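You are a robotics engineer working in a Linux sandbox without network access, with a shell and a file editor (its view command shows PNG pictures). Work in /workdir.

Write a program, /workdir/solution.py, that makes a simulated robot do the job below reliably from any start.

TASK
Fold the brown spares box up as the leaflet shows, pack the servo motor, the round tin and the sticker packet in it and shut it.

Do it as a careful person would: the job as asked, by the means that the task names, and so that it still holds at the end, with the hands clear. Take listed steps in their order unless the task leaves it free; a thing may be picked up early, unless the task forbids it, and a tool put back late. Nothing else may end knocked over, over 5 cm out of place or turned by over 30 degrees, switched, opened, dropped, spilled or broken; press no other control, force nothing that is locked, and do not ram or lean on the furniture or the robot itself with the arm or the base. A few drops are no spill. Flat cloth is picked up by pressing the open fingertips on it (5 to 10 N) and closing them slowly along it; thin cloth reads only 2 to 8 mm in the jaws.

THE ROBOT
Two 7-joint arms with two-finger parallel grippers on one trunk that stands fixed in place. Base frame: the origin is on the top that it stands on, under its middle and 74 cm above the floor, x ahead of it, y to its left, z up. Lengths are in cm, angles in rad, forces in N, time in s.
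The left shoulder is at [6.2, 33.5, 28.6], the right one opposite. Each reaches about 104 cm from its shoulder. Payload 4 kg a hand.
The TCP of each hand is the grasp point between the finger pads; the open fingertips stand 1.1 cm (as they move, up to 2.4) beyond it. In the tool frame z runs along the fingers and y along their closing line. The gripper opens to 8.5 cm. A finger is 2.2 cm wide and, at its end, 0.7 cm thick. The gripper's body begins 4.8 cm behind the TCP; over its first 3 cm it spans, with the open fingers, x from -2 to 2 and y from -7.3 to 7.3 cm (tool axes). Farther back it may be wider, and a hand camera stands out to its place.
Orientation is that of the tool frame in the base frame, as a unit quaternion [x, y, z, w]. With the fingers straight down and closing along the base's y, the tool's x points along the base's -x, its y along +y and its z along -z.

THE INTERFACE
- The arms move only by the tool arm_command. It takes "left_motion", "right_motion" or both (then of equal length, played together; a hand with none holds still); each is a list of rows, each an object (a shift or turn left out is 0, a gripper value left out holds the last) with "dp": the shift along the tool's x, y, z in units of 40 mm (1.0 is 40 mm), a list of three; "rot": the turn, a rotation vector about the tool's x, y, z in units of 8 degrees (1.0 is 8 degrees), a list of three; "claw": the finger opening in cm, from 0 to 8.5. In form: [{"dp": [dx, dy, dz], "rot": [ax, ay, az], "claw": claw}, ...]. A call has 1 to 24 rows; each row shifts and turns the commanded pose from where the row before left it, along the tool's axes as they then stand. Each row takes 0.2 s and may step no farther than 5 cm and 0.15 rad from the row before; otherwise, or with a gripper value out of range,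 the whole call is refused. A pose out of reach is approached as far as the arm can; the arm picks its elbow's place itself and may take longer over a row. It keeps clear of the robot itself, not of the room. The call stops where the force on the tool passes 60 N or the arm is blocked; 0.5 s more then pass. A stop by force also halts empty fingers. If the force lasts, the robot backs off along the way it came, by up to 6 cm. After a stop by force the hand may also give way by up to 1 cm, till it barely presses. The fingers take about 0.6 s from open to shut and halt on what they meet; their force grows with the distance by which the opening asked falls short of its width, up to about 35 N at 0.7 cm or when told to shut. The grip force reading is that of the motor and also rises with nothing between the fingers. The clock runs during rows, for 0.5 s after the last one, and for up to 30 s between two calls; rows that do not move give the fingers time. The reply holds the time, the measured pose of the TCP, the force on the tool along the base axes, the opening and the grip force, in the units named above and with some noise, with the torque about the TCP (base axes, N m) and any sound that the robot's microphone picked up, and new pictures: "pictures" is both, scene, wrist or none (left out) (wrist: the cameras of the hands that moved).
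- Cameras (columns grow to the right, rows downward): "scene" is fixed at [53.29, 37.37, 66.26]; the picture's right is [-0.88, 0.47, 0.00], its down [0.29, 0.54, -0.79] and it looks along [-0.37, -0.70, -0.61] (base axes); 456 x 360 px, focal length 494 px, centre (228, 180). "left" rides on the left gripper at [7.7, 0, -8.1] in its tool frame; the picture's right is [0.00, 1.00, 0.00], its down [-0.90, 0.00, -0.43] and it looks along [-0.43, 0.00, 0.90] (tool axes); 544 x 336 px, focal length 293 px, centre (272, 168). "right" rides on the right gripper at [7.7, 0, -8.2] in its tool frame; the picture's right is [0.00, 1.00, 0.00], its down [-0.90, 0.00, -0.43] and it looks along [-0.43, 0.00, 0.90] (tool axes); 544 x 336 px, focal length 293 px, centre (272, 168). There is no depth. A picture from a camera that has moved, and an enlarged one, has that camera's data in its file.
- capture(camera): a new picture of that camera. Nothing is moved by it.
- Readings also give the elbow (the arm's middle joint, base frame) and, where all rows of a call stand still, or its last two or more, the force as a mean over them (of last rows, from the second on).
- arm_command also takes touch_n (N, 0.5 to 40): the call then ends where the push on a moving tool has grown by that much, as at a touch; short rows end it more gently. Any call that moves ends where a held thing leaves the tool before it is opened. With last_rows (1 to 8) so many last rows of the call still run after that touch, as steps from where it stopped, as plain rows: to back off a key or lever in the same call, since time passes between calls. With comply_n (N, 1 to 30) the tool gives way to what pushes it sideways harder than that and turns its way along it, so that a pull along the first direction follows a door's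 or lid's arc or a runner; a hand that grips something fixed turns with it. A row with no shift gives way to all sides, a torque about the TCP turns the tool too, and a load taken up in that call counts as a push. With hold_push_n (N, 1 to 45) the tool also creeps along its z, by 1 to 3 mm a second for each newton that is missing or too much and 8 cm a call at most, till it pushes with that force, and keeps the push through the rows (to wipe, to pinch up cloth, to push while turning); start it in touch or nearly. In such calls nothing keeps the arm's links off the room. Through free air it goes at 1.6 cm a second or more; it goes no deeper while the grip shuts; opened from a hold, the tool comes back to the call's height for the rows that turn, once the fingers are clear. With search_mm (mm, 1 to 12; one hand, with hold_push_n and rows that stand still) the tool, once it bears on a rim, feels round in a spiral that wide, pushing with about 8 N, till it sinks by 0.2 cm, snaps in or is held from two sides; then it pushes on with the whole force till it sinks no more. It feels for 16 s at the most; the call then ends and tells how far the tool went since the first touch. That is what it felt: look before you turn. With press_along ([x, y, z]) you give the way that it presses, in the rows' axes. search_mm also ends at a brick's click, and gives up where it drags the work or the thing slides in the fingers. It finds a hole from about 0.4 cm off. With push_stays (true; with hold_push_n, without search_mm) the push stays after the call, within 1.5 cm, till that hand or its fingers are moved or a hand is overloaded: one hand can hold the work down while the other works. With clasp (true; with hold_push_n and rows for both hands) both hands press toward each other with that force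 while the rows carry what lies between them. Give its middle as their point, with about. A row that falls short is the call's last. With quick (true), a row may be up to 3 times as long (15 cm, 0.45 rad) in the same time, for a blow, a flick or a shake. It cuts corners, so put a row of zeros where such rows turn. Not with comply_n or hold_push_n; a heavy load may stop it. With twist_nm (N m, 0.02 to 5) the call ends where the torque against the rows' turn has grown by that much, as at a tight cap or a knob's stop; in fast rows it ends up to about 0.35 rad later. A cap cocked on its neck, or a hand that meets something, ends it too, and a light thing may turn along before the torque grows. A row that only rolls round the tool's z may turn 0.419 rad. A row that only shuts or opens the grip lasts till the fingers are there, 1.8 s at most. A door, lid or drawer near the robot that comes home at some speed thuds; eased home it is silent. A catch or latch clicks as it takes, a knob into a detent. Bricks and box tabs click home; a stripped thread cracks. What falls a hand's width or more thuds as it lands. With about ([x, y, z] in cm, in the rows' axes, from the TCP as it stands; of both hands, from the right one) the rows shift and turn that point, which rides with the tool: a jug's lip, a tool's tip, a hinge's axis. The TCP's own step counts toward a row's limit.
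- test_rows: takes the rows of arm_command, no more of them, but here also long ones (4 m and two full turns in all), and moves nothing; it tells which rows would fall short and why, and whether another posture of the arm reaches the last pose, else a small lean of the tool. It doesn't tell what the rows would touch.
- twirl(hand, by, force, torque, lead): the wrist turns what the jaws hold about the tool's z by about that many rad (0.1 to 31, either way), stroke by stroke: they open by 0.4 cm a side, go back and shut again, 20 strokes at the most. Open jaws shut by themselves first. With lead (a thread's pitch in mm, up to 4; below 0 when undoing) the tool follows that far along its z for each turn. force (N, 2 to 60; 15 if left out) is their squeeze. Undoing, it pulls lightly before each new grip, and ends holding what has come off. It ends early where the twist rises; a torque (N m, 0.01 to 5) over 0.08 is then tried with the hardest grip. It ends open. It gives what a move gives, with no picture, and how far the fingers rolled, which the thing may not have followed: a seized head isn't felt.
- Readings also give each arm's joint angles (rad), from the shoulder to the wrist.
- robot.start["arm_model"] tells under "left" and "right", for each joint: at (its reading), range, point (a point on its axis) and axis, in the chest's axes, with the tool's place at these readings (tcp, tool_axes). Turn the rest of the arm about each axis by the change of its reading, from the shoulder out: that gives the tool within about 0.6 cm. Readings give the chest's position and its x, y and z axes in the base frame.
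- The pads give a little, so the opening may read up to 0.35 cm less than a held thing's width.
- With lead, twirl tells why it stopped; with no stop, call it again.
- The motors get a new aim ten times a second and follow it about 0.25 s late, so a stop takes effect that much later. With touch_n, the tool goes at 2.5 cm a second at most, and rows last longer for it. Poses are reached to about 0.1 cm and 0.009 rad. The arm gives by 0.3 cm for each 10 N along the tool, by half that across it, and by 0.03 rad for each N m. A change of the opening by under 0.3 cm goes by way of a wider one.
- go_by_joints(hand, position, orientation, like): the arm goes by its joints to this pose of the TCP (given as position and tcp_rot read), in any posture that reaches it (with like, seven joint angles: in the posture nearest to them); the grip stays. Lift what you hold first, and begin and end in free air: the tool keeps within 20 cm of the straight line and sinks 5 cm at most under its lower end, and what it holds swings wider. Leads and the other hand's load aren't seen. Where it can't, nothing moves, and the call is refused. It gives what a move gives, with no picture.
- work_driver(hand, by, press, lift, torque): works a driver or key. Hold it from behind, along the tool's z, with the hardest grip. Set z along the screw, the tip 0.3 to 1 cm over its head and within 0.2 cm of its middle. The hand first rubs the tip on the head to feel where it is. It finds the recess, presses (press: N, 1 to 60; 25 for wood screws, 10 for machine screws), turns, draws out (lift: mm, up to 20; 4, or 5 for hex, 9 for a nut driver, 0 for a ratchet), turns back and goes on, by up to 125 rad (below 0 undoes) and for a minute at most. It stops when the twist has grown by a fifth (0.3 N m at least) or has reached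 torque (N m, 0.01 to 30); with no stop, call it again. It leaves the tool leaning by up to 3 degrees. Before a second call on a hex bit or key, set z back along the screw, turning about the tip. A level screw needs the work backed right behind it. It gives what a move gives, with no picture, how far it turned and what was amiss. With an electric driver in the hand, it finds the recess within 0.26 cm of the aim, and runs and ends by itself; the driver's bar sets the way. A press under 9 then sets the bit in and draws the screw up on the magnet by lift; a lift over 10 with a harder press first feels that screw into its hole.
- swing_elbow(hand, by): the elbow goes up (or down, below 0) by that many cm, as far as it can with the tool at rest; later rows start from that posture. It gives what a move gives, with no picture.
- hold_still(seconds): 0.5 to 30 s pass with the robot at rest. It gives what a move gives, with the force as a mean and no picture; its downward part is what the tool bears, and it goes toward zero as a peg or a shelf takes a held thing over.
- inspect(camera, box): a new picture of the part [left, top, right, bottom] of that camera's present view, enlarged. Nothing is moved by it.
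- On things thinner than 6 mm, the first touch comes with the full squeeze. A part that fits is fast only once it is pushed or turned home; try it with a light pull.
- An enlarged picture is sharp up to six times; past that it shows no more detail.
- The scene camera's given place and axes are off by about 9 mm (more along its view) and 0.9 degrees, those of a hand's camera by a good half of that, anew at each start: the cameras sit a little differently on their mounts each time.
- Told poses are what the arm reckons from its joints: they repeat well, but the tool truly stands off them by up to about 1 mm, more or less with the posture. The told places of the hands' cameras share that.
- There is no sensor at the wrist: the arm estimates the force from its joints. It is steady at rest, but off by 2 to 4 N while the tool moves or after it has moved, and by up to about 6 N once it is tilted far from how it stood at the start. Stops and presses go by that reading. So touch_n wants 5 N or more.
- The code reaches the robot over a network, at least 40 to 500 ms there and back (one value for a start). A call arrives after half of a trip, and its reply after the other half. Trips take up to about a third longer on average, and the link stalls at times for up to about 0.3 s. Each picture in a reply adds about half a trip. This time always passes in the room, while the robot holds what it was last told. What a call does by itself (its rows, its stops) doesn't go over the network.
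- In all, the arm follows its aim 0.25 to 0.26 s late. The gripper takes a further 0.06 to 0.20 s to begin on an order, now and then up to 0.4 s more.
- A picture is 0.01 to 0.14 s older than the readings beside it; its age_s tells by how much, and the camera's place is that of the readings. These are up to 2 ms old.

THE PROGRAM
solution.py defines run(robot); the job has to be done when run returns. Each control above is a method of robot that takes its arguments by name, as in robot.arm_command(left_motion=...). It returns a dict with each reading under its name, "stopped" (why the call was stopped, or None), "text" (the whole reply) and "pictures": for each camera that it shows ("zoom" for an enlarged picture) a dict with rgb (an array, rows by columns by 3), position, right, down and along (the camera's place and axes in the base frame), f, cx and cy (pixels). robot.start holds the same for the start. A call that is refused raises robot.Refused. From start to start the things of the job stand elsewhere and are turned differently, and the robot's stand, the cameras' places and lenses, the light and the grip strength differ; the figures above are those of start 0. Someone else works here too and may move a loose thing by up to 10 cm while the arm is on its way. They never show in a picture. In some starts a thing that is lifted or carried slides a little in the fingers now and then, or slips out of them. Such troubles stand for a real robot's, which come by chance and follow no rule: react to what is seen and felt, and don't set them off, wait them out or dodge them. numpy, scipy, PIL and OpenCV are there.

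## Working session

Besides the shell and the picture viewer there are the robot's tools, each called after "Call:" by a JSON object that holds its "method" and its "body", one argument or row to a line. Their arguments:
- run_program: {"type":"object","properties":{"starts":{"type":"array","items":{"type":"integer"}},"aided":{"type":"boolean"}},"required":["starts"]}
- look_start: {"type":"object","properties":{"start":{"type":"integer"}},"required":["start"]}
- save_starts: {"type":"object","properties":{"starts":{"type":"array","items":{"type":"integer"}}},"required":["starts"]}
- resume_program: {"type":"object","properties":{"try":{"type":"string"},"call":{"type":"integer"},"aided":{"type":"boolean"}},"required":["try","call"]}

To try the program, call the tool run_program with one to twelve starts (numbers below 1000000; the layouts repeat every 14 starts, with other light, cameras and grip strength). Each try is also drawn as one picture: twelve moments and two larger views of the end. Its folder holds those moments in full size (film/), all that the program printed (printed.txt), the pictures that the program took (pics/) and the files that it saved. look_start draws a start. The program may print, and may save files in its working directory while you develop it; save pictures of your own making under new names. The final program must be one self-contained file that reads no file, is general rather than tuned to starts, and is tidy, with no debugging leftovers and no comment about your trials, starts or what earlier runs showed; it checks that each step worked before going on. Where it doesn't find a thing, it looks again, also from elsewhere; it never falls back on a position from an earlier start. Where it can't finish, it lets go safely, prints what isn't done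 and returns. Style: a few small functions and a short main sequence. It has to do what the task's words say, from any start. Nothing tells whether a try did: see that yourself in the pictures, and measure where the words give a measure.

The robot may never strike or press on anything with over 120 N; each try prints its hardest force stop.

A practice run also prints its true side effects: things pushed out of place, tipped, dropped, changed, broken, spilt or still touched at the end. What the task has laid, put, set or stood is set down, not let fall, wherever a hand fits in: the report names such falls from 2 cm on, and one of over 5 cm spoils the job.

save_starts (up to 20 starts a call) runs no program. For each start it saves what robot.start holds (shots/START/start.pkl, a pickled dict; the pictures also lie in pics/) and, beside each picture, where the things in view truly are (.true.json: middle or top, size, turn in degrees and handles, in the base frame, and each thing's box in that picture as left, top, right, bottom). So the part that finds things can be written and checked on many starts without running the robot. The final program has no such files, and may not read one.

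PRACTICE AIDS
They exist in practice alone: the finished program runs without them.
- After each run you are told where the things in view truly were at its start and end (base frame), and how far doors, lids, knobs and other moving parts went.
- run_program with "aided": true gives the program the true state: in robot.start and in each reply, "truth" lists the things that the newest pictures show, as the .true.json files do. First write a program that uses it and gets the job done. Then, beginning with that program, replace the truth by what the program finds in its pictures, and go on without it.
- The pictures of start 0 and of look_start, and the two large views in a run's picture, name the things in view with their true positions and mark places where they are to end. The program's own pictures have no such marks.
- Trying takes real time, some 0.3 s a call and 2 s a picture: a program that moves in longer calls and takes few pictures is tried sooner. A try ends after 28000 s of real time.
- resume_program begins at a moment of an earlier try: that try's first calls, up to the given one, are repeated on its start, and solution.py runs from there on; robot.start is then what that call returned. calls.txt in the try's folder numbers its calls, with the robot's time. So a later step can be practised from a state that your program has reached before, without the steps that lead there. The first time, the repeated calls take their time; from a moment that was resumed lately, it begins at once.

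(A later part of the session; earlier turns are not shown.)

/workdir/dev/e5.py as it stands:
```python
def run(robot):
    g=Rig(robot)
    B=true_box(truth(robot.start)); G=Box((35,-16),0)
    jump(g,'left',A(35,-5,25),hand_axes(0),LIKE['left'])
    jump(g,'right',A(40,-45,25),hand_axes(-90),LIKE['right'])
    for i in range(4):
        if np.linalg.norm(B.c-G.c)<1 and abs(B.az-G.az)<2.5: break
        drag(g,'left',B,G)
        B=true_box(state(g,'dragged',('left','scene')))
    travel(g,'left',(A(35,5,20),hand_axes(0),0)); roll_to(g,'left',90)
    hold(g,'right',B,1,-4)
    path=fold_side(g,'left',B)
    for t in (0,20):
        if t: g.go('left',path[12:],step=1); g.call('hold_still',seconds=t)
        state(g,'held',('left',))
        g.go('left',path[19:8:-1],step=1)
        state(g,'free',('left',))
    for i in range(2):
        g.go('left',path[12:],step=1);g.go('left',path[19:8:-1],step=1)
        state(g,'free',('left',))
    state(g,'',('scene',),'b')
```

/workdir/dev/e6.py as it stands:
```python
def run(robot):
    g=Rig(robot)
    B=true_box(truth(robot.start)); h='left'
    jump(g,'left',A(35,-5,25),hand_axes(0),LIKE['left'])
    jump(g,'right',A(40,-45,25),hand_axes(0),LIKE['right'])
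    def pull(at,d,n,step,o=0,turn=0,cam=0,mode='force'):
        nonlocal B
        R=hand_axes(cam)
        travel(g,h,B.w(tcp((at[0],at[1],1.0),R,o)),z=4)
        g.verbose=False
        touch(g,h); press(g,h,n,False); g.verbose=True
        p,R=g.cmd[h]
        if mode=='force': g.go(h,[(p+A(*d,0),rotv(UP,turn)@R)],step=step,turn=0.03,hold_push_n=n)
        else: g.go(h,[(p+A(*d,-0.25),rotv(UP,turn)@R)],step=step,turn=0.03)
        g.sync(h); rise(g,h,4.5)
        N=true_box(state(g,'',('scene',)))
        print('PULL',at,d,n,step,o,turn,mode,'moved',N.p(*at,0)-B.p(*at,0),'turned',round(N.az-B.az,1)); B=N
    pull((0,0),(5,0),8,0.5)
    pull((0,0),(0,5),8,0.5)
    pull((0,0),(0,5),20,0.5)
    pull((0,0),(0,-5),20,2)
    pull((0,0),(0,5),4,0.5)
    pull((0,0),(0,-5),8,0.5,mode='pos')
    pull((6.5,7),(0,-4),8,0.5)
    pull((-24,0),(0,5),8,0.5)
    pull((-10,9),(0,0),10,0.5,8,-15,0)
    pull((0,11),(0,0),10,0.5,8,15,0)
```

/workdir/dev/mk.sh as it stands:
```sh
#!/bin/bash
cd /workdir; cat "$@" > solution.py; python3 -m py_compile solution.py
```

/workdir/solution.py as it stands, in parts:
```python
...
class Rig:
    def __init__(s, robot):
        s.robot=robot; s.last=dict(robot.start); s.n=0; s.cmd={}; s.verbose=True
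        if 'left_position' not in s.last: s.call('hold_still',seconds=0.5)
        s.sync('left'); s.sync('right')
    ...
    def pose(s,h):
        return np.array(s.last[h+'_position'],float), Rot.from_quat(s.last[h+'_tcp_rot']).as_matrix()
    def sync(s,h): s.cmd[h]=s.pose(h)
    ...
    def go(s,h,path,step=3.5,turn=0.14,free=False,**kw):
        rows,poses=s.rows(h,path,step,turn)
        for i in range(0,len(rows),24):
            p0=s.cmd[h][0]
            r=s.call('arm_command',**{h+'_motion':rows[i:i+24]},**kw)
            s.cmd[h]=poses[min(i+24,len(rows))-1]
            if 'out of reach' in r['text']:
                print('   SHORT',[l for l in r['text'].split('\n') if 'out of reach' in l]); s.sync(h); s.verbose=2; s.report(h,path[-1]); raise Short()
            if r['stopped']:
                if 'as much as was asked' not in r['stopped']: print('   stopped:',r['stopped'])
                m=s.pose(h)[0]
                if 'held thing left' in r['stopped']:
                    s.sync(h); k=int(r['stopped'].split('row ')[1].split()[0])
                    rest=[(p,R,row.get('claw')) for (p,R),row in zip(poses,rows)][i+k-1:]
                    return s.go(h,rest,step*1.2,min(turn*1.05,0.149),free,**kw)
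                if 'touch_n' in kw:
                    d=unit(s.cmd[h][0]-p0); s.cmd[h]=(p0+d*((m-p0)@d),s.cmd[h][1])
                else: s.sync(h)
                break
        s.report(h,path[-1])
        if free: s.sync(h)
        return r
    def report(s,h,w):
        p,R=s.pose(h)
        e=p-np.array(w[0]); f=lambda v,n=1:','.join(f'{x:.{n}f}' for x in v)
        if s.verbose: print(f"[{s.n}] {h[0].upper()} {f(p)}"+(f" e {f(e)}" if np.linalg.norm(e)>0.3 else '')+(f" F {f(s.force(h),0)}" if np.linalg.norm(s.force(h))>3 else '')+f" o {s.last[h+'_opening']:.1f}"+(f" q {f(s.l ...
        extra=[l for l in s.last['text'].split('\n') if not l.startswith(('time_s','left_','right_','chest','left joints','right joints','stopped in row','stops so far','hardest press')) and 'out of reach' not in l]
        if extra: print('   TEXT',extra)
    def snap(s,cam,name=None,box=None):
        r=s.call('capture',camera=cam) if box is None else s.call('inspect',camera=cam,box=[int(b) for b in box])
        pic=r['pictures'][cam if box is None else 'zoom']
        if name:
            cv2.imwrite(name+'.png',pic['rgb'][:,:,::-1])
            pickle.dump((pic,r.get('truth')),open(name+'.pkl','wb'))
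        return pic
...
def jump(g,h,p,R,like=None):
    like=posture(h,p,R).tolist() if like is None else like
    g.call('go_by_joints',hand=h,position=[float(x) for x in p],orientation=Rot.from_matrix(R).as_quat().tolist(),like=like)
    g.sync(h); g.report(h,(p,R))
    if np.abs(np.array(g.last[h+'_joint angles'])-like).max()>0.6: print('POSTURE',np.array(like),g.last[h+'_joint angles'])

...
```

```bash
mkdir -p /workdir/src; cd /workdir/src; cat > a_base.py <<'E'
"""Folds the brown spares box, packs the servo motor, the tin and the sticker packet in it and shuts it.

Lengths are in cm, angles in degrees. The box frame has its origin under the middle of the box's floor,
u toward the front wall, v along that wall and z up. A name's + or - tells its side in v.
"""
from typing import NamedTuple

import cv2
import numpy as np
from scipy.ndimage import gaussian_filter1d, map_coordinates
from scipy.optimize import least_squares
from scipy.spatial.transform import Rotation

U, V, UP = np.eye(3)
FRONT, SIDE, WALL, LID, FLAP = 7.46, 8.09, 5.31, 14.21, 4.65
UPPER_ARM, FOREARM, HAND = 42.08, 31.44, 30.95


class Trouble(Exception):
    """A step cannot be done."""


# ---------------------------------------------------------------- geometry

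def vec(*parts):
    return np.array(parts, float)


def cs(angle):
    return np.cos(np.radians(angle)), np.sin(np.radians(angle))


def level(azimuth):
    return vec(*cs(azimuth), 0)


def slope(angle):
    """The direction in the u-z plane that rises by this angle."""
    c, s = cs(angle)
    return vec(c, 0, s)


def azimuth_of(d):
    return np.degrees(np.arctan2(d[1], d[0]))


def turn(axis, angle):
    return Rotation.from_rotvec(np.radians(angle) * axis).as_matrix()


def hand_axes(camera, lean=0, toward=None):
    """Fingers down with the camera at this azimuth, then the wrist leant toward it, or toward another."""
    toward = camera if toward is None else toward
    return turn(level(toward + 90), lean) @ turn(UP, camera) @ np.diag([1.0, -1, -1])


def axes_from(x, z):
    return np.column_stack([x, np.cross(z, x), z])


class Way(NamedTuple):
    """A waypoint: the TCP's place, the tool's axes and the opening."""
    p: np.ndarray
    R: np.ndarray
    claw: float

    def moved(self, shift):
        return self._replace(p=self.p + shift)

    def back(self, distance):
        return self.moved(-distance * self.R[:, 2])

    def above(self, height):
        return self.moved(UP * max(0, height - self.p[2]))

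    def opened(self, claw):
        return self._replace(claw=claw)


def tip_way(p, R, claw=0, at=(0, 0, 0)):
    """The waypoint that puts a point of the tool, measured from between the fingertips, on p."""
    reach = 5.7 * np.sqrt(1 - (claw / 11.4 - 0.11) ** 2) - 3.305
    return Way(np.asarray(p, float) - R @ (np.asarray(at) + reach * UP), R, claw)


class Frame:
    """Where the box lies on the table."""

    def __init__(self, x, y, azimuth):
        self.pose = vec(x, y, azimuth)
        self.origin, self.azimuth, self.R = vec(x, y, 0), azimuth, turn(UP, azimuth)

    def point(self, p):
        return self.origin + self.shift(p)

    def shift(self, d):
        return np.asarray(d, float) @ self.R.T

    def local(self, p):
        return (p - self.origin) @ self.R

    def way(self, p, R, claw=0, at=(0, 0, 0)):
        return tip_way(self.point(p), self.R @ R, claw, at)

    def tcp_way(self, p, R, claw=0):
        return Way(self.point(p), self.R @ R, claw)


E
cat > b_arm.py <<'E'
# ---------------------------------------------------------------- arms

class Arm:
    """One arm with its hand and camera; aim is the pose last commanded."""

    def __init__(self, robot, name, side):
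        self.robot, self.name, self.side = robot, name, side
        self.shoulder = vec(6, 33 * side, 28.58)
        self.mount = np.zeros(6)
        self.clicks = 0
        self.call("hold_still", seconds=0.5)
        self.aim = self.pose

    def call(self, control, **arguments):
        reply = getattr(self.robot, control)(**arguments)
        self.note(reply)
        return reply

    def note(self, reply):
        axes = Rotation.from_quat(reply[self.name + "_tcp_rot"]).as_matrix()
        self.pose = Way(vec(*reply[self.name + "_position"]), axes, reply[self.name + "_opening"])
        self.clicks += reply["text"].count("click")

    def settle(self):
        self.aim = self.pose.opened(self.aim.claw)

    def posture(self, way):
        """The joint angles for a waypoint with the elbow up."""
        d = way.p - HAND * way.R[:, 2] - self.shoulder
        span = np.clip(np.linalg.norm(d), 12, UPPER_ARM + FOREARM - 0.1)
        heading = np.arctan2(d[1], d[0])
        elbow = np.arccos((span ** 2 - UPPER_ARM ** 2 - FOREARM ** 2) / (2 * UPPER_ARM * FOREARM))
        pitch = np.arctan2(np.hypot(d[0], d[1]), d[2])
        pitch -= np.arccos((UPPER_ARM ** 2 + span ** 2 - FOREARM ** 2) / (2 * UPPER_ARM * span))
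        forearm = Rotation.from_euler("ZY", [heading, pitch + elbow])
        roll, bend, spin = (forearm.inv() * Rotation.from_matrix(way.R * vec(-1, -1, 1))).as_euler("ZYZ")
        return vec(-self.side * heading, pitch, 0, elbow, self.side * roll, bend, self.side * spin)

    def jump(self, way):
        """Goes by the joints through free air, which also sets the elbow up again."""
        reply = self.call("go_by_joints", hand=self.name, position=way.p.tolist(),
                          orientation=Rotation.from_matrix(way.R).as_quat().tolist(), like=self.posture(way).tolist())
        self.settle()
        if reply["stopped"]:
            raise Trouble(f"the {self.name} arm was {reply['stopped']}")

    def run(self, ways, **options):
        """Sends one row for each waypoint. Returns why the call stopped, or None."""
        reply = self.call("arm_command", **{self.name + "_motion": rows_through(self.aim, ways)}, **options)
        self.aim = ways[-1]
        if "out of reach" in reply["text"]:
            self.settle()
            raise Trouble(f"a pose is out of the {self.name} arm's reach")
        return reply["stopped"]

    def go(self, *path, step=2.0, swing=0.12, holding=False, **options):
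        """Moves through the waypoints. Returns False if a thing being held was lost on the way."""
        ways = subdivide(self.aim, path, step, swing)
        while ways:
            stopped = self.run(ways[:24], **options)
            if not stopped:
                ways = ways[24:]
                continue
            self.settle()
            if "held thing left" not in stopped:
                raise Trouble(f"the {self.name} arm was {stopped}")
            if holding:
                return False
            row = int(stopped.split("row ")[1].split()[0])
            ways = subdivide(self.aim, ways[row - 1:], 4.5, 0.145)
        return True

    def grip(self, claw):
        self.go(*[self.aim.opened(claw)] * 4)
        return self.pose.claw

    def touch(self, direction, depth, force=6):
        """Feels along a direction. Returns whether it met something."""
        start = self.aim
        ways = subdivide(start, [start.moved(direction * depth)], max(0.25, depth / 23), 0.1)
        stopped = self.run(ways, touch_n=force)
        if stopped:
            self.aim = start.moved(direction * ((self.pose.p - start.p) @ direction))
        return bool(stopped)

    def press(self, force, stay=True, rows=5, along=-UP):
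        self.go(*[self.aim] * rows, hold_push_n=force, push_stays=stay, press_along=(along @ self.aim.R).tolist())
        self.settle()

    def rise(self, height=16):
        self.go(self.aim.above(height), step=3)

    def travel(self, way, height):
        """Up to this height, across and down on the waypoint."""
        self.go(self.aim.above(height), way.above(height), way, step=3)

    def enter(self, way, height=18):
        """From free air to over the waypoint and down on it."""
        self.jump(way.above(height))
        self.go(way.above(height), way, step=3)

    def wait(self, seconds):
        self.call("hold_still", seconds=seconds)

    def view(self):
        return View(self.robot.capture(camera=self.name)["pictures"][self.name], self.mount)


def subdivide(start, path, step, swing, least=1):
    """Waypoints along the path that lie no more than step cm and swing rad apart."""
    ways = []
    for end in path:
        shift, spin = end.p - start.p, Rotation.from_matrix(start.R.T @ end.R).as_rotvec()
        count = max(least, int(np.ceil(max(np.linalg.norm(shift) / step, np.linalg.norm(spin) / swing))))
        for share in np.arange(1, count + 1) / count:
            ways.append(Way(start.p + share * shift, start.R @ Rotation.from_rotvec(share * spin).as_matrix(), end.claw))
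        start = end
    return ways


def rows_through(start, ways):
    return [{"dp": ((b.p - a.p) @ a.R / 4).tolist(),
             "rot": (Rotation.from_matrix(a.R.T @ b.R).as_rotvec(degrees=True) / 8).tolist(),
             "claw": float(np.clip(b.claw, 0, 8.5))} for a, b in zip([start] + ways, ways)]


def go_together(arms, ends):
    """Moves both hands in step, each to its waypoint."""
    count = max(len(subdivide(arm.aim, [end], 2, 0.1)) for arm, end in zip(arms, ends))
    motions = {arm.name + "_motion": rows_through(arm.aim, subdivide(arm.aim, [end], 2, 0.1, count))
               for arm, end in zip(arms, ends)}
    reply = arms[0].robot.arm_command(**motions)
    for arm, end in zip(arms, ends):
        arm.note(reply)
        arm.aim = arm.pose.opened(end.claw) if reply["stopped"] else end
    if reply["stopped"]:
        raise Trouble(f"the arms were {reply['stopped']}")


E
cat > d_fold.py <<'E'
# ---------------------------------------------------------------- folding the tray

def hold_down(arm, box, u, v, camera, lean, toward=None):
    """Presses the card on the table with the shut fingers till the hand is moved again."""
    R = hand_axes(camera, lean, toward)
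    lowest = -np.sign(R[2].round(2)) * vec(1.1, 0.7, 0)
    arm.enter(box.way((u, v, 1.3), R, 0, lowest))
    if not arm.touch(-UP, 2):
        raise Trouble("no table under the hand that holds the card down")
    arm.press(16)


def drag_blank(arm, box, goal):
    """Slides the flat card toward the goal under the open fingertips."""
    at = (-10, 0, 1)
    arm.enter(box.way(at, hand_axes(0), 7.5))
    arm.touch(-UP, 2)
    arm.press(9, stay=False, rows=3)
    end = Way(arm.aim.p + 1.08 * (goal.point(at) - box.point(at)),
              turn(UP, 1.05 * (goal.azimuth - box.azimuth)) @ arm.aim.R, 7.5)
    arm.go(end, step=1.5, swing=0.05, hold_push_n=9)
    arm.settle()
    arm.rise()


def peel_side(arm, box):
    """Feels for the side's edge on the table and lifts it by friction along its arc."""
    out = arm.side * V
    arm.enter(box.way(out * (SIDE + WALL + 0.9) + UP, hand_axes(90 * arm.side), 0, (-1.1, 0, 0)))
    arm.touch(-UP, 2, 5)
    if not arm.touch(box.shift(-out), 2):
        return arm.rise()
    arc = []
    for angle in np.linspace(0, 62, 9):
        (c, s), bite = cs(angle), np.interp(angle, (0, 60), (0.55, 0.3))
        arc.append(arm.pose.opened(0).moved(box.shift(out * ((WALL - bite) * c - WALL) + UP * (WALL - bite / 2) * s)))
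    arm.go(*arc, step=0.8)


def fold_side(arm, holder, box, angle_now):
    """Folds the side on this arm's hand well past upright, so that it springs back to upright."""
    def at(v, z, lean):
        return box.way((0, arm.side * (SIDE + v), z), hand_axes(90 * arm.side, lean), 0, (-1.1, 0, 0))

    hold_down(holder, box, 0, 4 * holder.side, 90 * holder.side, 20)
    if angle_now < 22:
        peel_side(arm, box)
    else:
        arm.enter(at(6.5, 6, 10))
    over = [at(4.3 * c + 0.1 * s, 0.1 + 4.3 * s - 0.1 * c, 8) for c, s in map(cs, (105, 120, 130, 140))]
    arm.go(at(5.8, 4.7, 10), at(5.8, 1.7, 32), step=1.5)
    arm.go(at(3, 1.9, 32), at(1.5, 2.9, 25), at(0.1, 3.8, 15), *over, step=0.8)
    arm.wait(20)
    arm.go(over[1], at(0.1, 3.8, 15), at(3, 4.5, 10), at(3, 14, 10), step=1.5)
    holder.rise()


def fold_ear(arm, box, end, side, camera):
    """Sweeps an ear (end: 1 front, -1 back) round its upright crease with one finger of the open hand."""
    across, along = vec(-0.766, -0.643), vec(0.643, -0.766)
    path = []
    for angle, radius, claw in ((-19, 5.3, 8.5), (0, 5.3, 7), (16, 5.3, 5.5), (33, 5.3, 4), (50, 5.3, 4), (70, 3.9, 4),
                                (90, 4.4, 4), (108, 4.6, 4), (125, 4.6, 4), (140, 4.6, 4), (150, 4.6, 4), (160, 4.6, 4)):
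        c, s = cs(angle)
        p = vec(7.21, 8.2) + radius * vec(c, -s) + 0.1 * vec(s, c) + (1.1 if angle > 50 else -1.1) * along
        p += across * (claw / 2 + (0.7 if angle > 140 else 0))
        path.append(box.way((end * p[0], side * p[1], 0.7), hand_axes(camera), claw))
    arm.enter(path[0])
    arm.go(*path[1:], step=1.2)
    arm.wait(6)
    arm.go(*path[-2:4:-1])
    arm.rise()


def fold_back_ears(left, right, box, sides):
    hold_down(right, box, 7, 0, 0, 28)
    for side in sides:
        fold_ear(left, box, -1, side, -90 - 40 * side)
    right.rise()


def fold_front_ears(left, right, box, sides):
    hold_down(left, box, -10.5, 0, 180, 20, 160)
    for side in sides:
        fold_ear(right, box, 1, side, -50 * side)
    left.rise()


def crease_front(arm, box):
    """Takes the inner wall from the side, where it overhangs the table, and creases it and the front wall."""
    def fork(wall, curl, aside, tilt, claw, depth=2.6, gap=0.3):
        out, (c, s) = slope(wall + curl), cs(aside)
        R = turn(out, -tilt) @ axes_from(-out * s - V * c, V * s - out * c)
        under = -np.sign(R[:, 1] @ slope(wall + curl + 90))
        edge = vec(FRONT, -7.7, 0.1) + WALL * slope(wall) + 0.49 * slope(wall + curl / 2) + (3.4 if aside > 65 else 4) * out
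        return box.way(edge, R, claw, (0, under * (claw / 2 - gap), -depth))

    arm.enter(fork(0, 0, 85, 36, 4.5, -2, 1.5))
    arm.go(fork(0, 0, 85, 36, 4.5, 2.3, 1), fork(10, 4, 85, 30, 3.5, 2.3, 0.1), fork(22, 8, 72, 26, 3, 2.3, 0.1),
           fork(32, 12, 60, 15, 2, 2.3, 0.1), fork(32, 25, 48, 0, 0.7, gap=0.35),
           *[fork(wall, curl, 45, 0, 0.6) for wall, curl in ((28, 45), (26, 65), (25, 82), (25, 100))], step=1, swing=0.1)
    arm.wait(3)
    arm.go(*[fork(wall, curl, 45, 0, 0.6) for wall, curl in ((40, 75), (60, 55), (78, 42))],
           fork(60, 45, 45, 0, 2.5, gap=1.2), fork(45, 45, 45, 0, 3.5, gap=1.7), fork(45, 45, 45, 0, 3.5, -4, 1.7),
           step=1, swing=0.1)
    arm.rise(18)


def tuck_front(arm, box):
    """Rolls the inner wall over the front ears with the rear finger and shuts the hand round both walls."""
    def jaw(u, z, claw=6.5):
        return box.way((u + claw / 2, -2, z), hand_axes(-90, 25), claw)

    arm.enter(jaw(15, 7.6))
    arm.go(jaw(12.5, 8), jaw(10, 8.7), jaw(8.4, 8.7), jaw(7, 8.4), jaw(5.6, 7.9), jaw(4.6, 7.2), jaw(3.9, 6.5),
           jaw(3.6, 5.6), jaw(3.5, 4.6), jaw(3.8, 3.5), jaw(3.9, 3.4, 5), jaw(4, 3.3, 3.6), jaw(4.6, 2.6, 3),
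           jaw(5.6, 2.1, 2), jaw(6.3, 2.1, 1.3), jaw(7.2, 2.1, 0), step=0.7)
    arm.grip(0)


def seat_front(left, right, box):
    """Presses the wall's top down, while the right hand eases its pinch, till the tabs click home."""
    heard = right.clicks + left.clicks
    left.rise()
    left.enter(box.way((7.15, 4.5, 7.2), hand_axes(90, 22), 0, (1.1, 0, 0)))
    left.touch(-UP, 3, 5)
    for force in (20, 30, 36):
        left.press(force, along=box.shift((-0.15, 0, -0.99)))
        for claw in (0.9, 0.6, 1.5, 0):
            if right.clicks + left.clicks < heard + 2:
                right.grip(claw)
    left.rise()
    right.grip(3)
    right.rise()


def fold_front(left, right, box, creased):
    hold_down(left, box, -4.5, 0.5, 180, 14, 150)
    if not creased:
        crease_front(right, box)
    tuck_front(right, box)
    seat_front(left, right, box)


# ---------------------------------------------------------------- folding the lid

def lid_point(wall, lid, r, v=0, inward=0):
    """The point r along the lid, with the back wall and the lid folded by these angles."""
    return (vec(-FRONT, v, 0.1) + WALL * slope(180 - wall) + r * slope(180 - wall - lid)
            + inward * slope(90 - wall - lid))


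def lid_grip(arm, box, claw, lift=0, forward=0):
    """The waypoint for pinching the upright lid from above, across the flap's crease."""
    return box.way((forward - FRONT, 4 * arm.side, 18.2 + lift), hand_axes(90 * arm.side, 27)).opened(claw)


def pinch(arm, what):
    if not 0.08 < arm.grip(0) < 0.5:
        raise Trouble(f"the {arm.name} hand did not get hold of {what}")


def raise_back_wall(left, right, box):
    """Tips the tray on its front edge, takes the lid with the right hand and lowers the tray in front of it."""
    def lift(tilt):
        return 2 * FRONT * cs(tilt)[1]

    def tipped(tilt, claw=0):
        R = turn(V, tilt)
        p = vec(-FRONT, 0, lift(tilt) + 0.02 * min(tilt, 10)) + R @ vec(FRONT + 2, 8.1, 4.3)
        return box.tcp_way(p, R @ hand_axes(180, 18), claw)

    right.jump(box.tcp_way((-5, -20, 36), hand_axes(-90, 27)))
    left.enter(tipped(0, 3.5))
    pinch(left, "the side")
    left.go(*map(tipped, (10, 20, 35, 50, 68)), step=1.5, swing=0.1)
    right.go(lid_grip(right, box, 8.5, 11.7, -7.3).back(9))
    right.go(lid_grip(right, box, 8.5, 11.7, -7.3), lid_grip(right, box, 6, 13, -4), lid_grip(right, box, 3, 13.9, -1),
             lid_grip(right, box, 1.5, 14), step=1.5)
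    pinch(right, "the lid")
    for tilt in (60, 50, 40, 32, 25):
        go_together((left, right), (tipped(tilt), lid_grip(right, box, 0, lift(tilt) + 0.35)))
    left.grip(3.5)
    left.go(left.aim.back(6), left.aim.moved(box.shift((6, 8, 14))))
    right.go(lid_grip(right, box, 0), step=1)


def fold_wing(arm, box):
    """Sweeps the wing on this arm's side far inward, while the other hand holds the lid upright."""
    path = []
    for angle, radius in ((-35, 4.2), (0, 3.7), (25, 3.7), (50, 3.7), (75, 3.8), (90, 3.9), (105, 2.8), (120, 3.6),
                          (138, 3.7), (163, 3.7)):
        c, s = cs(angle)
        u, v = radius * s - 0.1 * c + (1.1 if angle > 90 else -1.1), radius * c + 0.1 * s + 0.45
        path.append(box.way((u - FRONT, arm.side * (7.72 + v), 14), hand_axes(0, 45, 75 * arm.side)))
    arm.jump(path[0].moved(box.shift((14, 9 * arm.side, 10))))
    arm.go(path[0].moved(box.shift((0, 7 * arm.side, 3))), path[0], step=3)
    arm.go(*path[1:], step=1)
    arm.wait(8)
    arm.go(path[-1].moved(box.shift((4, 0, 0))), path[-1].moved(box.shift((10, 8 * arm.side, 8))))


def hand_lid_over(giver, taker, box):
    grip = lid_grip(taker, box, 3)
    taker.jump(grip.back(11).moved(box.shift(4 * taker.side * V)))
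    taker.go(grip.back(11), grip)
    pinch(taker, "the lid")
    giver.grip(2.5)
    giver.go(giver.aim.back(10), giver.aim.back(10).moved(box.shift((8, 6 * giver.side, 0))))


def fold_flap(left, right, box):
    """With the flap in the left hand, lays the lid back and bends the flap forward."""
    def flap(wall, angle, claw=0):
        out, (c, s) = slope(180 - wall - angle), cs(np.interp(angle, (0, 60), (22, 27)))
        return box.way(lid_point(wall, 0, LID, 2) + 1.5 * out, axes_from(V * c - out * s, -out * c - V * s)).opened(claw)

    hold_down(right, box, 2, -1, 0, 20, -40)
    left.grip(1.2)
    left.go(lid_grip(left, box, 1.2), flap(90, 0, 1.2), step=1)
    pinch(left, "the flap")
    left.go(*[flap(*angles) for angles in ((80, 15), (70, 32), (62, 50), (54, 66), (44, 82), (37, 95), (32, 105))],
            step=1.5, swing=0.1)
    left.wait(4)
    left.go(flap(32, 85), flap(32, 65), step=1.5)
    left.grip(3)
    left.go(left.aim.back(8), left.aim.back(8).moved(box.shift((0, 3, 5))), step=1.5)
    right.rise()


def corner_way(box, p, pitch=0, claw=8.5, aside=0):
    """The left hand astride the lid and its flap, with the rear pad's lower corner on p."""
    R = turn(V, pitch) @ hand_axes(90, 20 + 15 * aside)
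    return box.way(p + (2.3 + 3 * aside) * V, R, claw, (1.1, -np.sign(R[0, 1]) * claw / 2, 0))


def shut_lid(left, right, box, wall_now):
    """Swings the lid over against the right hand, then tucks the flap in against that hand set behind the box."""
    def on_lid(rise, short=3.4):
        return lid_point(90, 90 - rise, LID - short, 0, -0.1)

    def tuck(rise, flap):
        span = lid_point(90, 90 - rise, LID) + 3 * slope(rise - flap) + 0.1 * slope(rise - flap + 90) - on_lid(rise)
        return corner_way(box, on_lid(rise), np.degrees(np.arctan2(-span[2], span[0])), np.linalg.norm(span))

    front_stop = box.way((7.7, 0, 2.5), hand_axes(0, 45), 7.5, (-1.1, 0, 0))
    right.enter(front_stop.moved(box.shift(2 * U)), 14)
    right.go(front_stop, step=1)
    left.enter(corner_way(box, lid_point(wall_now, 0, 14.3) - vec(2, 0, 2.2), aside=1), 24)
    left.go(*[corner_way(box, lid_point(wall, 0, 14.3) - vec(0.1, 0, 2.1), aside=np.interp(wall, (66, 90), (1, 0.2)))
              for wall in np.linspace(wall_now, 90, 7)], step=1)
    left.go(*[corner_way(box, on_lid(*place)) for place in ((82, 2.4), (72, 2.7), (60, 3.1), (50, 3.4))], step=1)
    right.go(front_stop.moved(box.shift((4, -4, 0))), front_stop.moved(box.shift((4, -20, 10))))
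    left.go(corner_way(box, on_lid(40), 5), corner_way(box, on_lid(32), 8), step=1)
    back_stop = box.way((-7.7, -1.5, 3.2), hand_axes(180), 7.5, (-1.1, 0, 0))
    right.jump(back_stop.moved(box.shift((0, -13, 14))))
    right.go(*[back_stop.moved(box.shift(d)) for d in ((-2, -6, 7), (-2, 0, 0), (0, 0, 0))])
    left.go(corner_way(box, on_lid(25), 8, 7), *[tuck(*angles) for angles in (
        (25, 70), (25, 85), (25, 97), (25, 108), (21, 108), (17, 106), (13, 100))], step=0.7, swing=0.06)
    left.grip(5.2)
    left.go(*[corner_way(box, on_lid(rise), pitch, 5.2) for rise, pitch in ((13, 10), (13, 0), (6, -4), (0, -6))],
            step=0.7, swing=0.06)
    left.wait(3)
    left.rise()
    right.go(back_stop.moved(box.shift((-2, 0, 0))), back_stop.moved(box.shift((-1, -6, 12))))


E
grep -n "at=" /workdir/runs/010_start1/solution.py /workdir/dev/e5.py /workdir/dev/e6.py | head; tail -22 /workdir/runs/010_start1/solution.py; tail -14 /workdir/runs/014_start1/solution.py
```

```text
/workdir/runs/010_start1/solution.py:19:def tcp(p,R,o,at=(0,0,0)):
/workdir/runs/010_start1/solution.py:140:def drag(g,h,B,G,at=(-10,8.2)):
        if np.linalg.norm(B.c-G.c)<1 and abs(B.az-G.az)<2.5: break
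        drag(g,'left',B,G)
        B=true_box(state(g,'dragged',('left','scene')))
    travel(g,'left',(A(35,5,20),hand_axes(0),0)); roll_to(g,'left',90)
    hold(g,'right',B,0,-4.5)
    g.verbose=True
    fold_side(g,'left',B)
    g.verbose=False
    park(g,'right')
    hold(g,'left',B,0,4)
    g.verbose=True
    fold_side(g,'right',B,30)
    fold_ear(g,'right',B,1,1)
    fold_ear(g,'right',B,-1,10)
    g.verbose=False
    park(g,'left')
    hold(g,'right',B,0,-4)
    g.verbose=True
    fold_ear(g,'left',B,1,5)
    fold_ear(g,'left',B,-1,25)
    park(g,'left')
    state(g,'',('scene','left'),'b')
    steps(g,h,[at(*p) for p in ((17.2,-1.9,45),(16.9,0.5,45),(16.2,3,45),(14.8,5,45),(12.8,6.5,40),(10.5,7.5,30),(8,8,20),(6,8.3,15),(4.3,7.6,10),(3.4,6.6,5),(3,5.9,0))],dbg,step=1.0)
    steps(g,h,[jaw(4.1,5.9,0)],dbg)
    g.go(h,[jaw(3.9,6,o) for o in (1,2,3,4,5,6,6.5)])
    steps(g,h,[jaw(*p) for p in ((3.8,5.5,6.5),(3.8,4.4,6.5),(3.8,3.2,6.5),(3.8,3.2,5),(3.8,3.2,3.8),(4.6,2.3,3),(5.6,1.8,2),(6.3,1.8,1.3),(7.2,1.8,0))],dbg,step=0.6)
    g.call('hold_still',seconds=2); g.report(h,g.cmd[h]); state(g,'held',(h,))
    g.go(h,[jaw(5.2,1.8,4)]*4); state(g,'open',(h,))
    rise(g,h,20)
def run(robot):
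    g=Rig(robot); B=Box((35.35,-16.2),0.7); g.verbose=False
    travel(g,'right',(A(48,-20,22),hand_axes(0),0))
    hold(g,'left',B,-4.5,0,-180,12,180)
    g.verbose=True
    front_wall(g,'right',B,True)
    state(g,'',('scene','right'),'b')
```

```bash
cd /workdir/src; sed -i 's/    at = (-10, 0, 1)/    at = (-10, 8.2, 1)/' d_fold.py
cat > c_see.py <<'E'
# ---------------------------------------------------------------- the card's shape

def mirrored(*half):
    return list(half) + [(r, -w) for r, w in reversed(half)]


EAR = [(0, 0.2), (5.9, 0.2), (5.9, 5.0), (0, 5.3)]
WING = [(0, 0.5), (1.9, 1.3), (3.4, 2.6), (4.3, 4.1), (4.63, 5.5), (4.63, 12.0), (0, 13.7)]
# name: (parent, crease's place in the parent, direction in the parent, outline as (from the crease, along it))
PANELS = {"front wall": ("floor", (FRONT, 0), (1, 0), mirrored((0, 8.2), (WALL, 8.2))),
          "wall top": ("front wall", (WALL, 0), (1, 0), mirrored((0, 8.0), (0.49, 8.0))),
          "inner wall": ("wall top", (0.49, 0), (1, 0), mirrored((0, 7.85), (5.15, 7.6))),
          "back wall": ("floor", (-FRONT, 0), (-1, 0), mirrored((0, 8.2), (WALL, 8.2))),
          "lid": ("back wall", (WALL, 0), (1, 0), mirrored((0, 7.72), (LID, 7.72))),
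          "flap": ("lid", (LID, 0), (1, 0), mirrored((0, 7.4), (FLAP, 6.2)))}
for mark, sign in (("+", 1), ("-", -1)):
    PANELS["side" + mark] = ("floor", (0, sign * SIDE), (0, sign), mirrored((0, 7.21), (WALL, 7.21)))
    PANELS["front ear" + mark] = ("side" + mark, (0, 7.21), (0, 1), EAR)
    PANELS["back ear" + mark] = ("side" + mark, (0, -7.21), (0, -1), EAR)
    PANELS["wing" + mark] = ("lid", (0, sign * 7.72), (0, sign), WING)


def panels(box, fold):
    """The outlines of the card's panels in the base frame, with each crease at its angle in fold."""
    frames = {"floor": (0.1 * UP, U, V, UP)}
    outlines = [vec(*[(u, v, 0.1) for u, v in mirrored((-FRONT, SIDE), (FRONT, SIDE))])]
    for name, (parent, (r, w), (ahead, aside), outline) in PANELS.items():
        origin, out, along, inside = frames[parent]
        origin = origin + r * out + w * along
        out, along = ahead * out + aside * along, along if ahead else out
        c, s = cs(fold[name])
        out, inside = c * out + s * inside, c * inside - s * out
        frames[name] = origin, out, along, inside
        outlines.append(origin + np.array(outline) @ np.array([out, along]))
    return [box.point(outline) for outline in outlines]


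# ---------------------------------------------------------------- seeing

class View:
    """A picture with its camera's place, corrected by the mount's error (shift and turn in the camera's axes)."""

    def __init__(self, picture, mount):
        self.picture, self.mount = picture, mount


E
cat > f_main.py <<'E'
# ---------------------------------------------------------------- the job

WORK = Frame(34.8, -16.3, 0)


class Job:
    """What is known of the box: where it lies and how far each crease is folded."""

    def __init__(self, robot):
        self.left, self.right = self.arms = Arm(robot, "left", 1), Arm(robot, "right", -1)
        self.box = WORK
        self.fold = dict.fromkeys(PANELS, 0.0)

    def watch(self):
        """Takes both hands clear, to where their cameras see the box from either side."""
        for arm in self.arms:
            post = WORK.tcp_way((-4, 18 * arm.side, 28), hand_axes(90 * arm.side, 15), 8.5)
            if np.linalg.norm(arm.pose.p - post.p) > 1:
                arm.jump(post)
                arm.grip(8.5)
        return [arm.view() for arm in self.arms]

    def step(self, name, action, wanted, expected=None):
        """Does the action till each crease in wanted is seen within its range."""
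        for _ in range(3):
            action()
            self.fold.update({crease: np.mean(span) for crease, span in wanted.items()}, **(expected or {}))
            self.look(*wanted)
            if all(low <= self.fold[crease] <= high for crease, (low, high) in wanted.items()):
                return
        raise Trouble(f"{name} would not fold")


def place_blank(job):
    for _ in range(5):
        job.find_blank()
        if np.all(np.abs(job.box.pose - WORK.pose) < (0.8, 0.8, 2.5)):
            return
        drag_blank(job.left, job.box, WORK)
    raise Trouble("the flat box would not slide to where both hands reach it")


def fold_tray(job):
    left, right, fold = job.left, job.right, job.fold
    job.step("the left side", lambda: fold_side(left, right, job.box, fold["side+"]), {"side+": (68, 100)})
    job.step("the right side", lambda: fold_side(right, left, job.box, fold["side-"]), {"side-": (68, 100)})
    job.step("the back ears", lambda: fold_back_ears(left, right, job.box, (1, -1)),
             {"back ear+": (78, 108), "back ear-": (78, 108)})
    job.step("the front ears", lambda: fold_front_ears(left, right, job.box, (-1, 1)),
             {"front ear+": (78, 108), "front ear-": (78, 108)})
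    job.step("the front wall", lambda: fold_front(left, right, job.box, fold["front wall"] > 15),
             {"front wall": (84, 96), "wall top": (80, 100), "inner wall": (80, 100)}, {"side+": 90, "side-": 90})


def fold_lid(job):
    left, right, box = job.left, job.right, job.box
    raise_back_wall(left, right, box)
    job.peek('raised')
    fold_wing(left, box)
    job.peek('wing+')
    hand_lid_over(right, left, box)
    fold_wing(right, box)
    job.peek('wing-')
    fold_flap(left, right, Frame(*box.point(1.2 * U)[:2], box.azimuth))
    job.look()


def do_job(job):
    place_blank(job)
    job.calibrate()
    fold_tray(job)
    fold_lid(job)
    pack_all(job)
    job.look()
    shut_lid(job.left, job.right, job.box, job.fold["back wall"])
    job.look()


def run(robot):
    job = Job(robot)
    try:
        do_job(job)
    except (Trouble, robot.Refused) as trouble:
        print("Not done:", trouble)


E
cat > e_pack.py <<'E'
# ---------------------------------------------------------------- packing

class Thing(NamedTuple):
    centre: np.ndarray
    azimuth: float
    length: float
    width: float


SLOTS = {"servo motor": (-3.3, -2.8), "round tin": (2.8, 0), "sticker packet": (-3.3, 2.8)}


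def grasp_way(arm, thing, azimuth):
    """The grasp with the camera at this azimuth, leant as little as the arm's nearness allows."""
    for lean in range(0, 45, 5):
        R = hand_axes(azimuth, lean)
        way = tip_way(thing.centre + UP * (0.35 + 1.1 * cs(lean)[1]) - 0.6 * np.tan(np.radians(lean)) * level(azimuth), R, 4)
        if np.linalg.norm(way.p - HAND * R[:, 2] - arm.shoulder) > 26:
            break
    return way.opened(7.5), lean


def pack_all(job):
    arm = job.right
    for name in SLOTS:
        for _ in range(6):
            thing = job.find_thing(name)
            if np.all(np.abs(job.box.local(thing.centre)[:2]) < 7):
                break
            away = azimuth_of(thing.centre - arm.shoulder)
            azimuth = away if name == "round tin" else away + (thing.azimuth - away + 90) % 180 - 90
            way, lean = grasp_way(arm, thing, azimuth)
            arm.jump(way.above(16))
            arm.go(way.moved(10 * UP).opened(8.5))
            again = job.find_thing(name, False)
            if np.linalg.norm(again.centre - thing.centre) > 0.7:
                continue
            arm.go(way)
            width = arm.grip(0)
            if lean > 15:
                goal, R, height = job.box.point((0, -21, 0)), turn(UP, -20 - azimuth), 2.8
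            else:
                goal, R, height = job.box.point((*SLOTS[name], 0.2)), turn(UP, job.box.azimuth - azimuth), 7.5
            end = Way(goal + R @ (way.p - thing.centre), R @ way.R, 0)
            if width > 1.5 and arm.go(arm.aim.moved(height * UP), end.moved(height * UP), end.moved(UP), holding=True):
                arm.touch(-UP, 1.6, 5)
            arm.grip(arm.pose.claw + 1.2)
            arm.go(arm.aim.back(6), arm.aim.back(6).above(16))


E
cat > z_dev.py <<'E'
import pickle, traceback, time
np.set_printoptions(precision=1, suppress=True, linewidth=200)
_log=open('log.txt','w'); _print=print
def print(*a):
    _log.write(' '.join(str(x) for x in a)+'\n'); _log.flush()
NAMES={'right side':'side+','left side':'side-','right front ear':'front ear+','left front ear':'front ear-','right back ear':'back ear+','left back ear':'back ear-','front wall':'front wall','wall top':'wall top','inner wall':'inner wall','back wall':'back wall','lid':'lid','right lid wing':'wing+','left lid wing':'wing-','lid flap':'flap'}
ABBR={'side+':'S+','side-':'S-','front ear+':'FE+','front ear-':'FE-','back ear+':'BE+','back ear-':'BE-','front wall':'FW','wall top':'WT','inner wall':'IW','back wall':'BW','lid':'LID','wing+':'W+','wing-':'W-','flap':'FL'}
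TRUE={}; SEEN={}; COUNT=[0]; SAID={}
class Spy:
    def __init__(s,robot): s.r=robot; s.start=robot.start; s.Refused=robot.Refused
    def __getattr__(s,name):
        def f(**kw):
            COUNT[0]+=1
            try: r=getattr(s.r,name)(**kw)
            except s.Refused: COUNT[0]-=1; raise
            for x in r.get('truth') or []: TRUE[x['name'].replace('brown spares box ','')]=x; SEEN[x['name'].replace('brown spares box ','')]=COUNT[0]
            if r.get('stopped') and 'as much as was asked' not in r['stopped']: print(f'  [{COUNT[0]}]',r['stopped'][:70])
            for l in r['text'].split('\n'):
                if l.startswith('heard') or 'out of reach' in l: print(f'  [{COUNT[0]}]',l[:150])
            for h in ('left','right'):
                if h+'_ft_force' in r and np.linalg.norm(r[h+'_ft_force'])>22: print(f'  [{COUNT[0]}] F',h,np.round(r[h+'_ft_force']),np.array(r[h+'_position']))
            return r
        return f
def true_box():
    loc={'right side':(0,8.09),'left side':(0,-8.09),'front wall':(7.46,0),'back wall':(-7.46,0)}
    b=TRUE['brown spares box']; c=np.array(b['centre'][:2]); az=b['yaw']-90
    ns=[k for k in loc if SEEN.get(k,-9)>=SEEN['brown spares box']-1]
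    if len(ns)>=3:
        P=np.array([TRUE[k]['pivot'][:2] for k in ns]+[c]); Q=np.array([loc[k] for k in ns]+[(0,0)])
        a,q=P-P.mean(0),Q-Q.mean(0)
        az2=np.degrees(np.arctan2((q[:,0]*a[:,1]-q[:,1]*a[:,0]).sum(),(q*a).sum()))
        az=(az+az+((az2-az+180)%360-180))/2
        c=P.mean(0)-turn(UP,az)[:2,:2]@Q.mean(0)
    return Frame(*c,az)
def true_fold(): return {v:TRUE[k]['now'] if k in TRUE else 0 for k,v in NAMES.items()}
def keep(label,views):
    pickle.dump(dict(pics=[v.picture for v in views],box=true_box().pose,fold=true_fold(),things={k:TRUE[k] for k in SLOTS if k in TRUE and SEEN[k]>=COUNT[0]-len(views)+1}),open(f'v{COUNT[0]:03d}_{label}.pkl','wb'))
def say(label):
    f=true_fold(); out=[]
    for k,v in f.items():
        if abs(v-SAID.get(k,0))>1.5: SAID[k]=v; out.append(f'{ABBR[k]}={v:.0f}')
    t=TRUE['brown spares box']['tilt']
    print(f'[{COUNT[0]}] {label}',true_box().pose,*out,f'tilt {t}' if t else '')
def peek(job,label):
    views=[a.view() for a in job.arms]; say(label); keep(label,views)
Job.peek=peek
_run=run
def run(robot):
    try: _run(Spy(robot))
    except Exception: print(traceback.format_exc())
E
cat > z_aid.py <<'E'
def look(job,*a):
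    views=job.watch(); say('look'); keep('look',views); job.box=true_box(); job.fold.update(true_fold())
Job.look=Job.find_blank=look
def calibrate(job):
    views=job.watch()
    for arm in job.arms:
        post=arm.aim
        for w in (WORK.tcp_way((8,4*arm.side,26),hand_axes(0,5),8.5),WORK.tcp_way((-4,-3*arm.side,28),hand_axes(-90*arm.side),8.5)):
            arm.jump(w); views.append(arm.view())
        arm.jump(post)
    keep('cal',views)
Job.calibrate=calibrate
def find_thing(job,name,survey=True):
    arm=job.right
    if survey: arm.jump(Way(vec(30,-44,26),hand_axes(90,20,-90),8.5)); arm.grip(8.5)
    v=arm.view(); keep('survey' if survey else 'near',[v])
    if SEEN.get(name,0)<COUNT[0]: job.left.view(); arm.robot.capture(camera='scene')
    x=TRUE[name]; print(f'[{COUNT[0]}]',name,x['centre'],x['yaw'],x['tilt'])
    return Thing(vec(*x['centre'][:2],0),x['yaw'],*x['size'][:2])
Job.find_thing=find_thing
E
cat > ../dev/logs.sh <<'E'
#!/bin/bash
# logs.sh N : logs of the newest N runs
cd /workdir/runs; for d in $(ls -d [0-9]* | tail -${1:-1}); do echo "== $d"; cut -c1-${2:-220} $d/log.txt | awk '{printf "%s | ",$0}END{print ""}'; done
E
chmod +x ../dev/logs.sh; cd ..; dev/mk.sh src/[a-f]_*.py src/z_dev.py src/z_aid.py
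```

```text
(no output)
```

Call:
{"method": "run_program", "body": {
  "starts": [0,2],
  "aided": true
}}

```text
start 0: the program ran to its end; ended at 257 s after 93 calls; force stops 0; side effects: spares is still touched; picture: runs/030_start0/film.png
truly, at the start (base frame, cm): brown spares box middle [29.2, -21.8, 0.1], turned 103.0 degrees; servo motor middle [27.0, -43.4, 1.0], turned 102.0 degrees; brown spares box inside top [29.0, -21.9, 0.2], turned 103.0 degrees; round tin middle [38.1, -45.8, 1.0], turned -90.0 degrees; sticker packet middle [18.7, -44.9, 0.9], turned 147.0 degrees; brown spares box right front ear middle [36.7, -9.1, 0.1], turned to -0.0 degrees (shut 90.0, open 0.0); brown spares box inner wall middle [44.6, -18.3, 0.1], turned to -0.0 degrees (shut 90.0, open 0.0); brown spares box wall top middle [41.8, -18.9, 0.1], turned to -0.0 degrees (shut 90.0, open 0.0); brown spares box left front ear middle [41.4, -30.0, 0.1], turned to -0.0 degrees (shut 90.0, open 0.0); brown spares box front wall middle [39.0, -19.6, 0.1], turned to -0.0 degrees (shut 90.0, open 0.0); brown spares box left side middle [31.5, -32.3, 0.1], turned to -0.0 degrees (shut 90.0, open 0.0); brown spares box right side middle [26.8, -11.3, 0.1], turned to -0.0 degrees (shut 90.0, open 0.0); brown spares box left back ear middle [21.7, -34.5, 0.1], turned to 0.0 degrees (shut 90.0, open 0.0)
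truly, at the end (base frame, cm): brown spares box middle [35.2, -16.7, 0.1], turned 91.0 degrees; servo motor middle [27.0, -43.4, 1.0], turned 102.0 degrees; brown spares box inside top [35.1, -16.7, 0.2], turned 91.0 degrees; round tin middle [38.1, -45.8, 1.0], turned -90.0 degrees; sticker packet middle [18.7, -44.9, 0.9], turned 147.0 degrees; brown spares box front wall middle [45.3, -16.4, 0.1], turned to 0.2 degrees (shut 90.0, open 0.0); brown spares box wall top middle [48.2, -16.4, 0.1], turned to -0.0 degrees (shut 90.0, open 0.0); brown spares box left front ear middle [45.5, -24.8, 2.7], turned to -0.5 degrees (shut 90.0, open 0.0); brown spares box inner wall middle [51.0, -16.3, 0.1], turned to -0.0 degrees (shut 90.0, open 0.0); brown spares box right front ear middle [45.1, -7.7, 2.7], turned to -1.2 degrees (shut 90.0, open 0.0); brown spares box left side middle [35.4, -25.1, 2.7], turned to 83.8 degrees (shut 90.0, open 0.0); brown spares box right side middle [35.0, -8.0, 2.7], turned to 77.4 degrees (shut 90.0, open 0.0); brown spares box right back ear middle [28.0, -10.9, 3.3], turned to 94.6 degrees (shut 90.0, open 0.0); brown spares box back wall middle [25.1, -16.9, 0.1], turned to -0.1 degrees (shut 90.0, open 0.0); brown spares box left back ear middle [25.4, -25.3, 2.7], turned to -0.6 degrees (shut 90.0, open 0.0); brown spares box lid middle [15.3, -17.2, 0.1], turned to 0.1 degrees (shut 90.0, open 0.0)
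truly, parts that move: brown spares box right front ear turns from 90 (shut) to 0 (open) degrees: -0 at the start, -1.8 to -0 on the way, -1.2 at the end; brown spares box inner wall turns from 90 (shut) to 0 (open) degrees: -0 at the start, -0 to -0 on the way, -0 at the end; brown spares box wall top turns from 90 (shut) to 0 (open) degrees: -0 at the start, -0 to -0 on the way, -0 at the end; brown spares box left front ear turns from 90 (shut) to 0 (open) degrees: -0 at the start, -6.3 to -0 on the way, -0.5 at the end; brown spares box front wall turns from 90 (shut) to 0 (open) degrees: -0 at the start, -0.1 to 0.3 on the way, 0.2 at the end; brown spares box left side turns from 90 (shut) to 0 (open) degrees: -0 at the start, -0 to 140.8 on the way, 83.8 at the end; brown spares box right side turns from 90 (shut) to 0 (open) degrees: -0 at the start, -0 to 138.2 on the way, 77.4 at the end; brown spares box left back ear turns from 90 (shut) to 0 (open) degrees: 0 at the start, -6.2 to 0.1 on the way, -0.6 at the end

start 2: the program ran to its end; ended at 250 s after 93 calls; force stops 0; side effects: spares is still touched; picture: runs/030_start2/film.png
truly, at the start (base frame, cm): brown spares box middle [30.6, -19.0, 0.1], turned 102.0 degrees; servo motor middle [38.6, -39.1, 1.0], turned -164.0 degrees; brown spares box inside top [30.5, -19.0, 0.2], turned 102.0 degrees; round tin middle [29.8, -38.2, 1.0], turned 153.0 degrees; sticker packet middle [17.9, -38.8, 0.9], turned -51.0 degrees; brown spares box inner wall middle [46.1, -15.7, 0.1], turned to -0.0 degrees (shut 90.0, open 0.0); brown spares box right front ear middle [38.3, -6.4, 0.1], turned to -0.0 degrees (shut 90.0, open 0.0); brown spares box wall top middle [43.3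, -16.3, 0.1], turned to -0.0 degrees (shut 90.0, open 0.0); brown spares box front wall middle [40.5, -16.9, 0.1], turned to -0.0 degrees (shut 90.0, open 0.0); brown spares box left front ear middle [42.8, -27.3, 0.1], turned to -0.0 degrees (shut 90.0, open 0.0); brown spares box left side middle [32.9, -29.5, 0.1], turned to -0.0 degrees (shut 90.0, open 0.0); brown spares box right side middle [28.4, -8.5, 0.1], turned to -0.0 degrees (shut 90.0, open 0.0); brown spares box left back ear middle [23.0, -31.6, 0.1], turned to 0.0 degrees (shut 90.0, open 0.0)
truly, at the end (base frame, cm): brown spares box middle [35.2, -16.3, 0.1], turned 91.0 degrees; servo motor middle [38.6, -39.1, 1.0], turned -164.0 degrees; brown spares box inside top [35.1, -16.3, 0.2], turned 91.0 degrees; round tin middle [29.8, -38.2, 1.0], turned 153.0 degrees; sticker packet middle [17.9, -38.8, 0.9], turned -51.0 degrees; brown spares box front wall middle [45.3, -16.1, 0.1], turned to 0.0 degrees (shut 90.0, open 0.0); brown spares box wall top middle [48.2, -16.0, 0.1], turned to -0.0 degrees (shut 90.0, open 0.0); brown spares box left front ear middle [45.5, -24.6, 2.7], turned to -0.9 degrees (shut 90.0, open 0.0); brown spares box inner wall middle [51.0, -16.0, 0.1], turned to -0.0 degrees (shut 90.0, open 0.0); brown spares box right front ear middle [45.2, -7.4, 2.7], turned to -0.9 degrees (shut 90.0, open 0.0); brown spares box left side middle [35.4, -24.7, 2.7], turned to 82.8 degrees (shut 90.0, open 0.0); brown spares box right side middle [35.0, -7.7, 2.7], turned to 77.9 degrees (shut 90.0, open 0.0); brown spares box right back ear middle [28.0, -10.6, 3.3], turned to 93.7 degrees (shut 90.0, open 0.0); brown spares box back wall middle [25.1, -16.5, 0.1], turned to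 -0.0 degrees (shut 90.0, open 0.0); brown spares box left back ear middle [25.3, -25.0, 2.7], turned to -1.0 degrees (shut 90.0, open 0.0); brown spares box lid middle [15.3, -16.7, 0.1], turned to -0.0 degrees (shut 90.0, open 0.0)
truly, parts that move: brown spares box inner wall turns from 90 (shut) to 0 (open) degrees: -0 at the start, -0 to -0 on the way, -0 at the end; brown spares box right front ear turns from 90 (shut) to 0 (open) degrees: -0 at the start, -3.4 to -0 on the way, -0.9 at the end; brown spares box wall top turns from 90 (shut) to 0 (open) degrees: -0 at the start, -0 to -0 on the way, -0 at the end; brown spares box front wall turns from 90 (shut) to 0 (open) degrees: -0 at the start, -0.1 to 0.2 on the way, 0 at the end; brown spares box left front ear turns from 90 (shut) to 0 (open) degrees: -0 at the start, -3.3 to -0 on the way, -0.9 at the end; brown spares box left side turns from 90 (shut) to 0 (open) degrees: -0 at the start, -0 to 139.2 on the way, 82.8 at the end; brown spares box right side turns from 90 (shut) to 0 (open) degrees: -0 at the start, -0 to 139.2 on the way, 77.9 at the end; brown spares box left back ear turns from 90 (shut) to 0 (open) degrees: 0 at the start, -3.3 to 0.1 on the way, -1 at the end
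```

```bash
cd /workdir; dev/logs.sh 2
```

```text
== 030_start0
[8] look [ 29.2 -21.8  12.9]  |   [14] stopped in row 3 (left hand): the held thing left the tool; the comman | [19] look [ 35.2 -16.6   4.1]  |   [25] stopped in row 3 (left hand): the held thing left the tool; the comman | [30] look [ 35.  -16.5   1.7]  | [62] look [ 35.  -16.6   1.7] S+=82  | [82] look [ 35.1 -16.7   1.2] S-=84  | Not done: it found no way there; nothing moved | 
== 030_start2
[8] look [ 30.6 -19.   12. ]  |   [14] stopped in row 2 (left hand): the held thing left the tool; the comman | [19] look [ 35.  -16.5   3.9]  |   [25] stopped in row 3 (left hand): the held thing left the tool; the comman | [30] look [ 35.  -16.3   1.1]  | [62] look [ 35.1 -16.4   1.1] S+=83  | [82] look [ 35.1 -16.3   1.1] S-=83  | Not done: it found no way there; nothing moved | 
```

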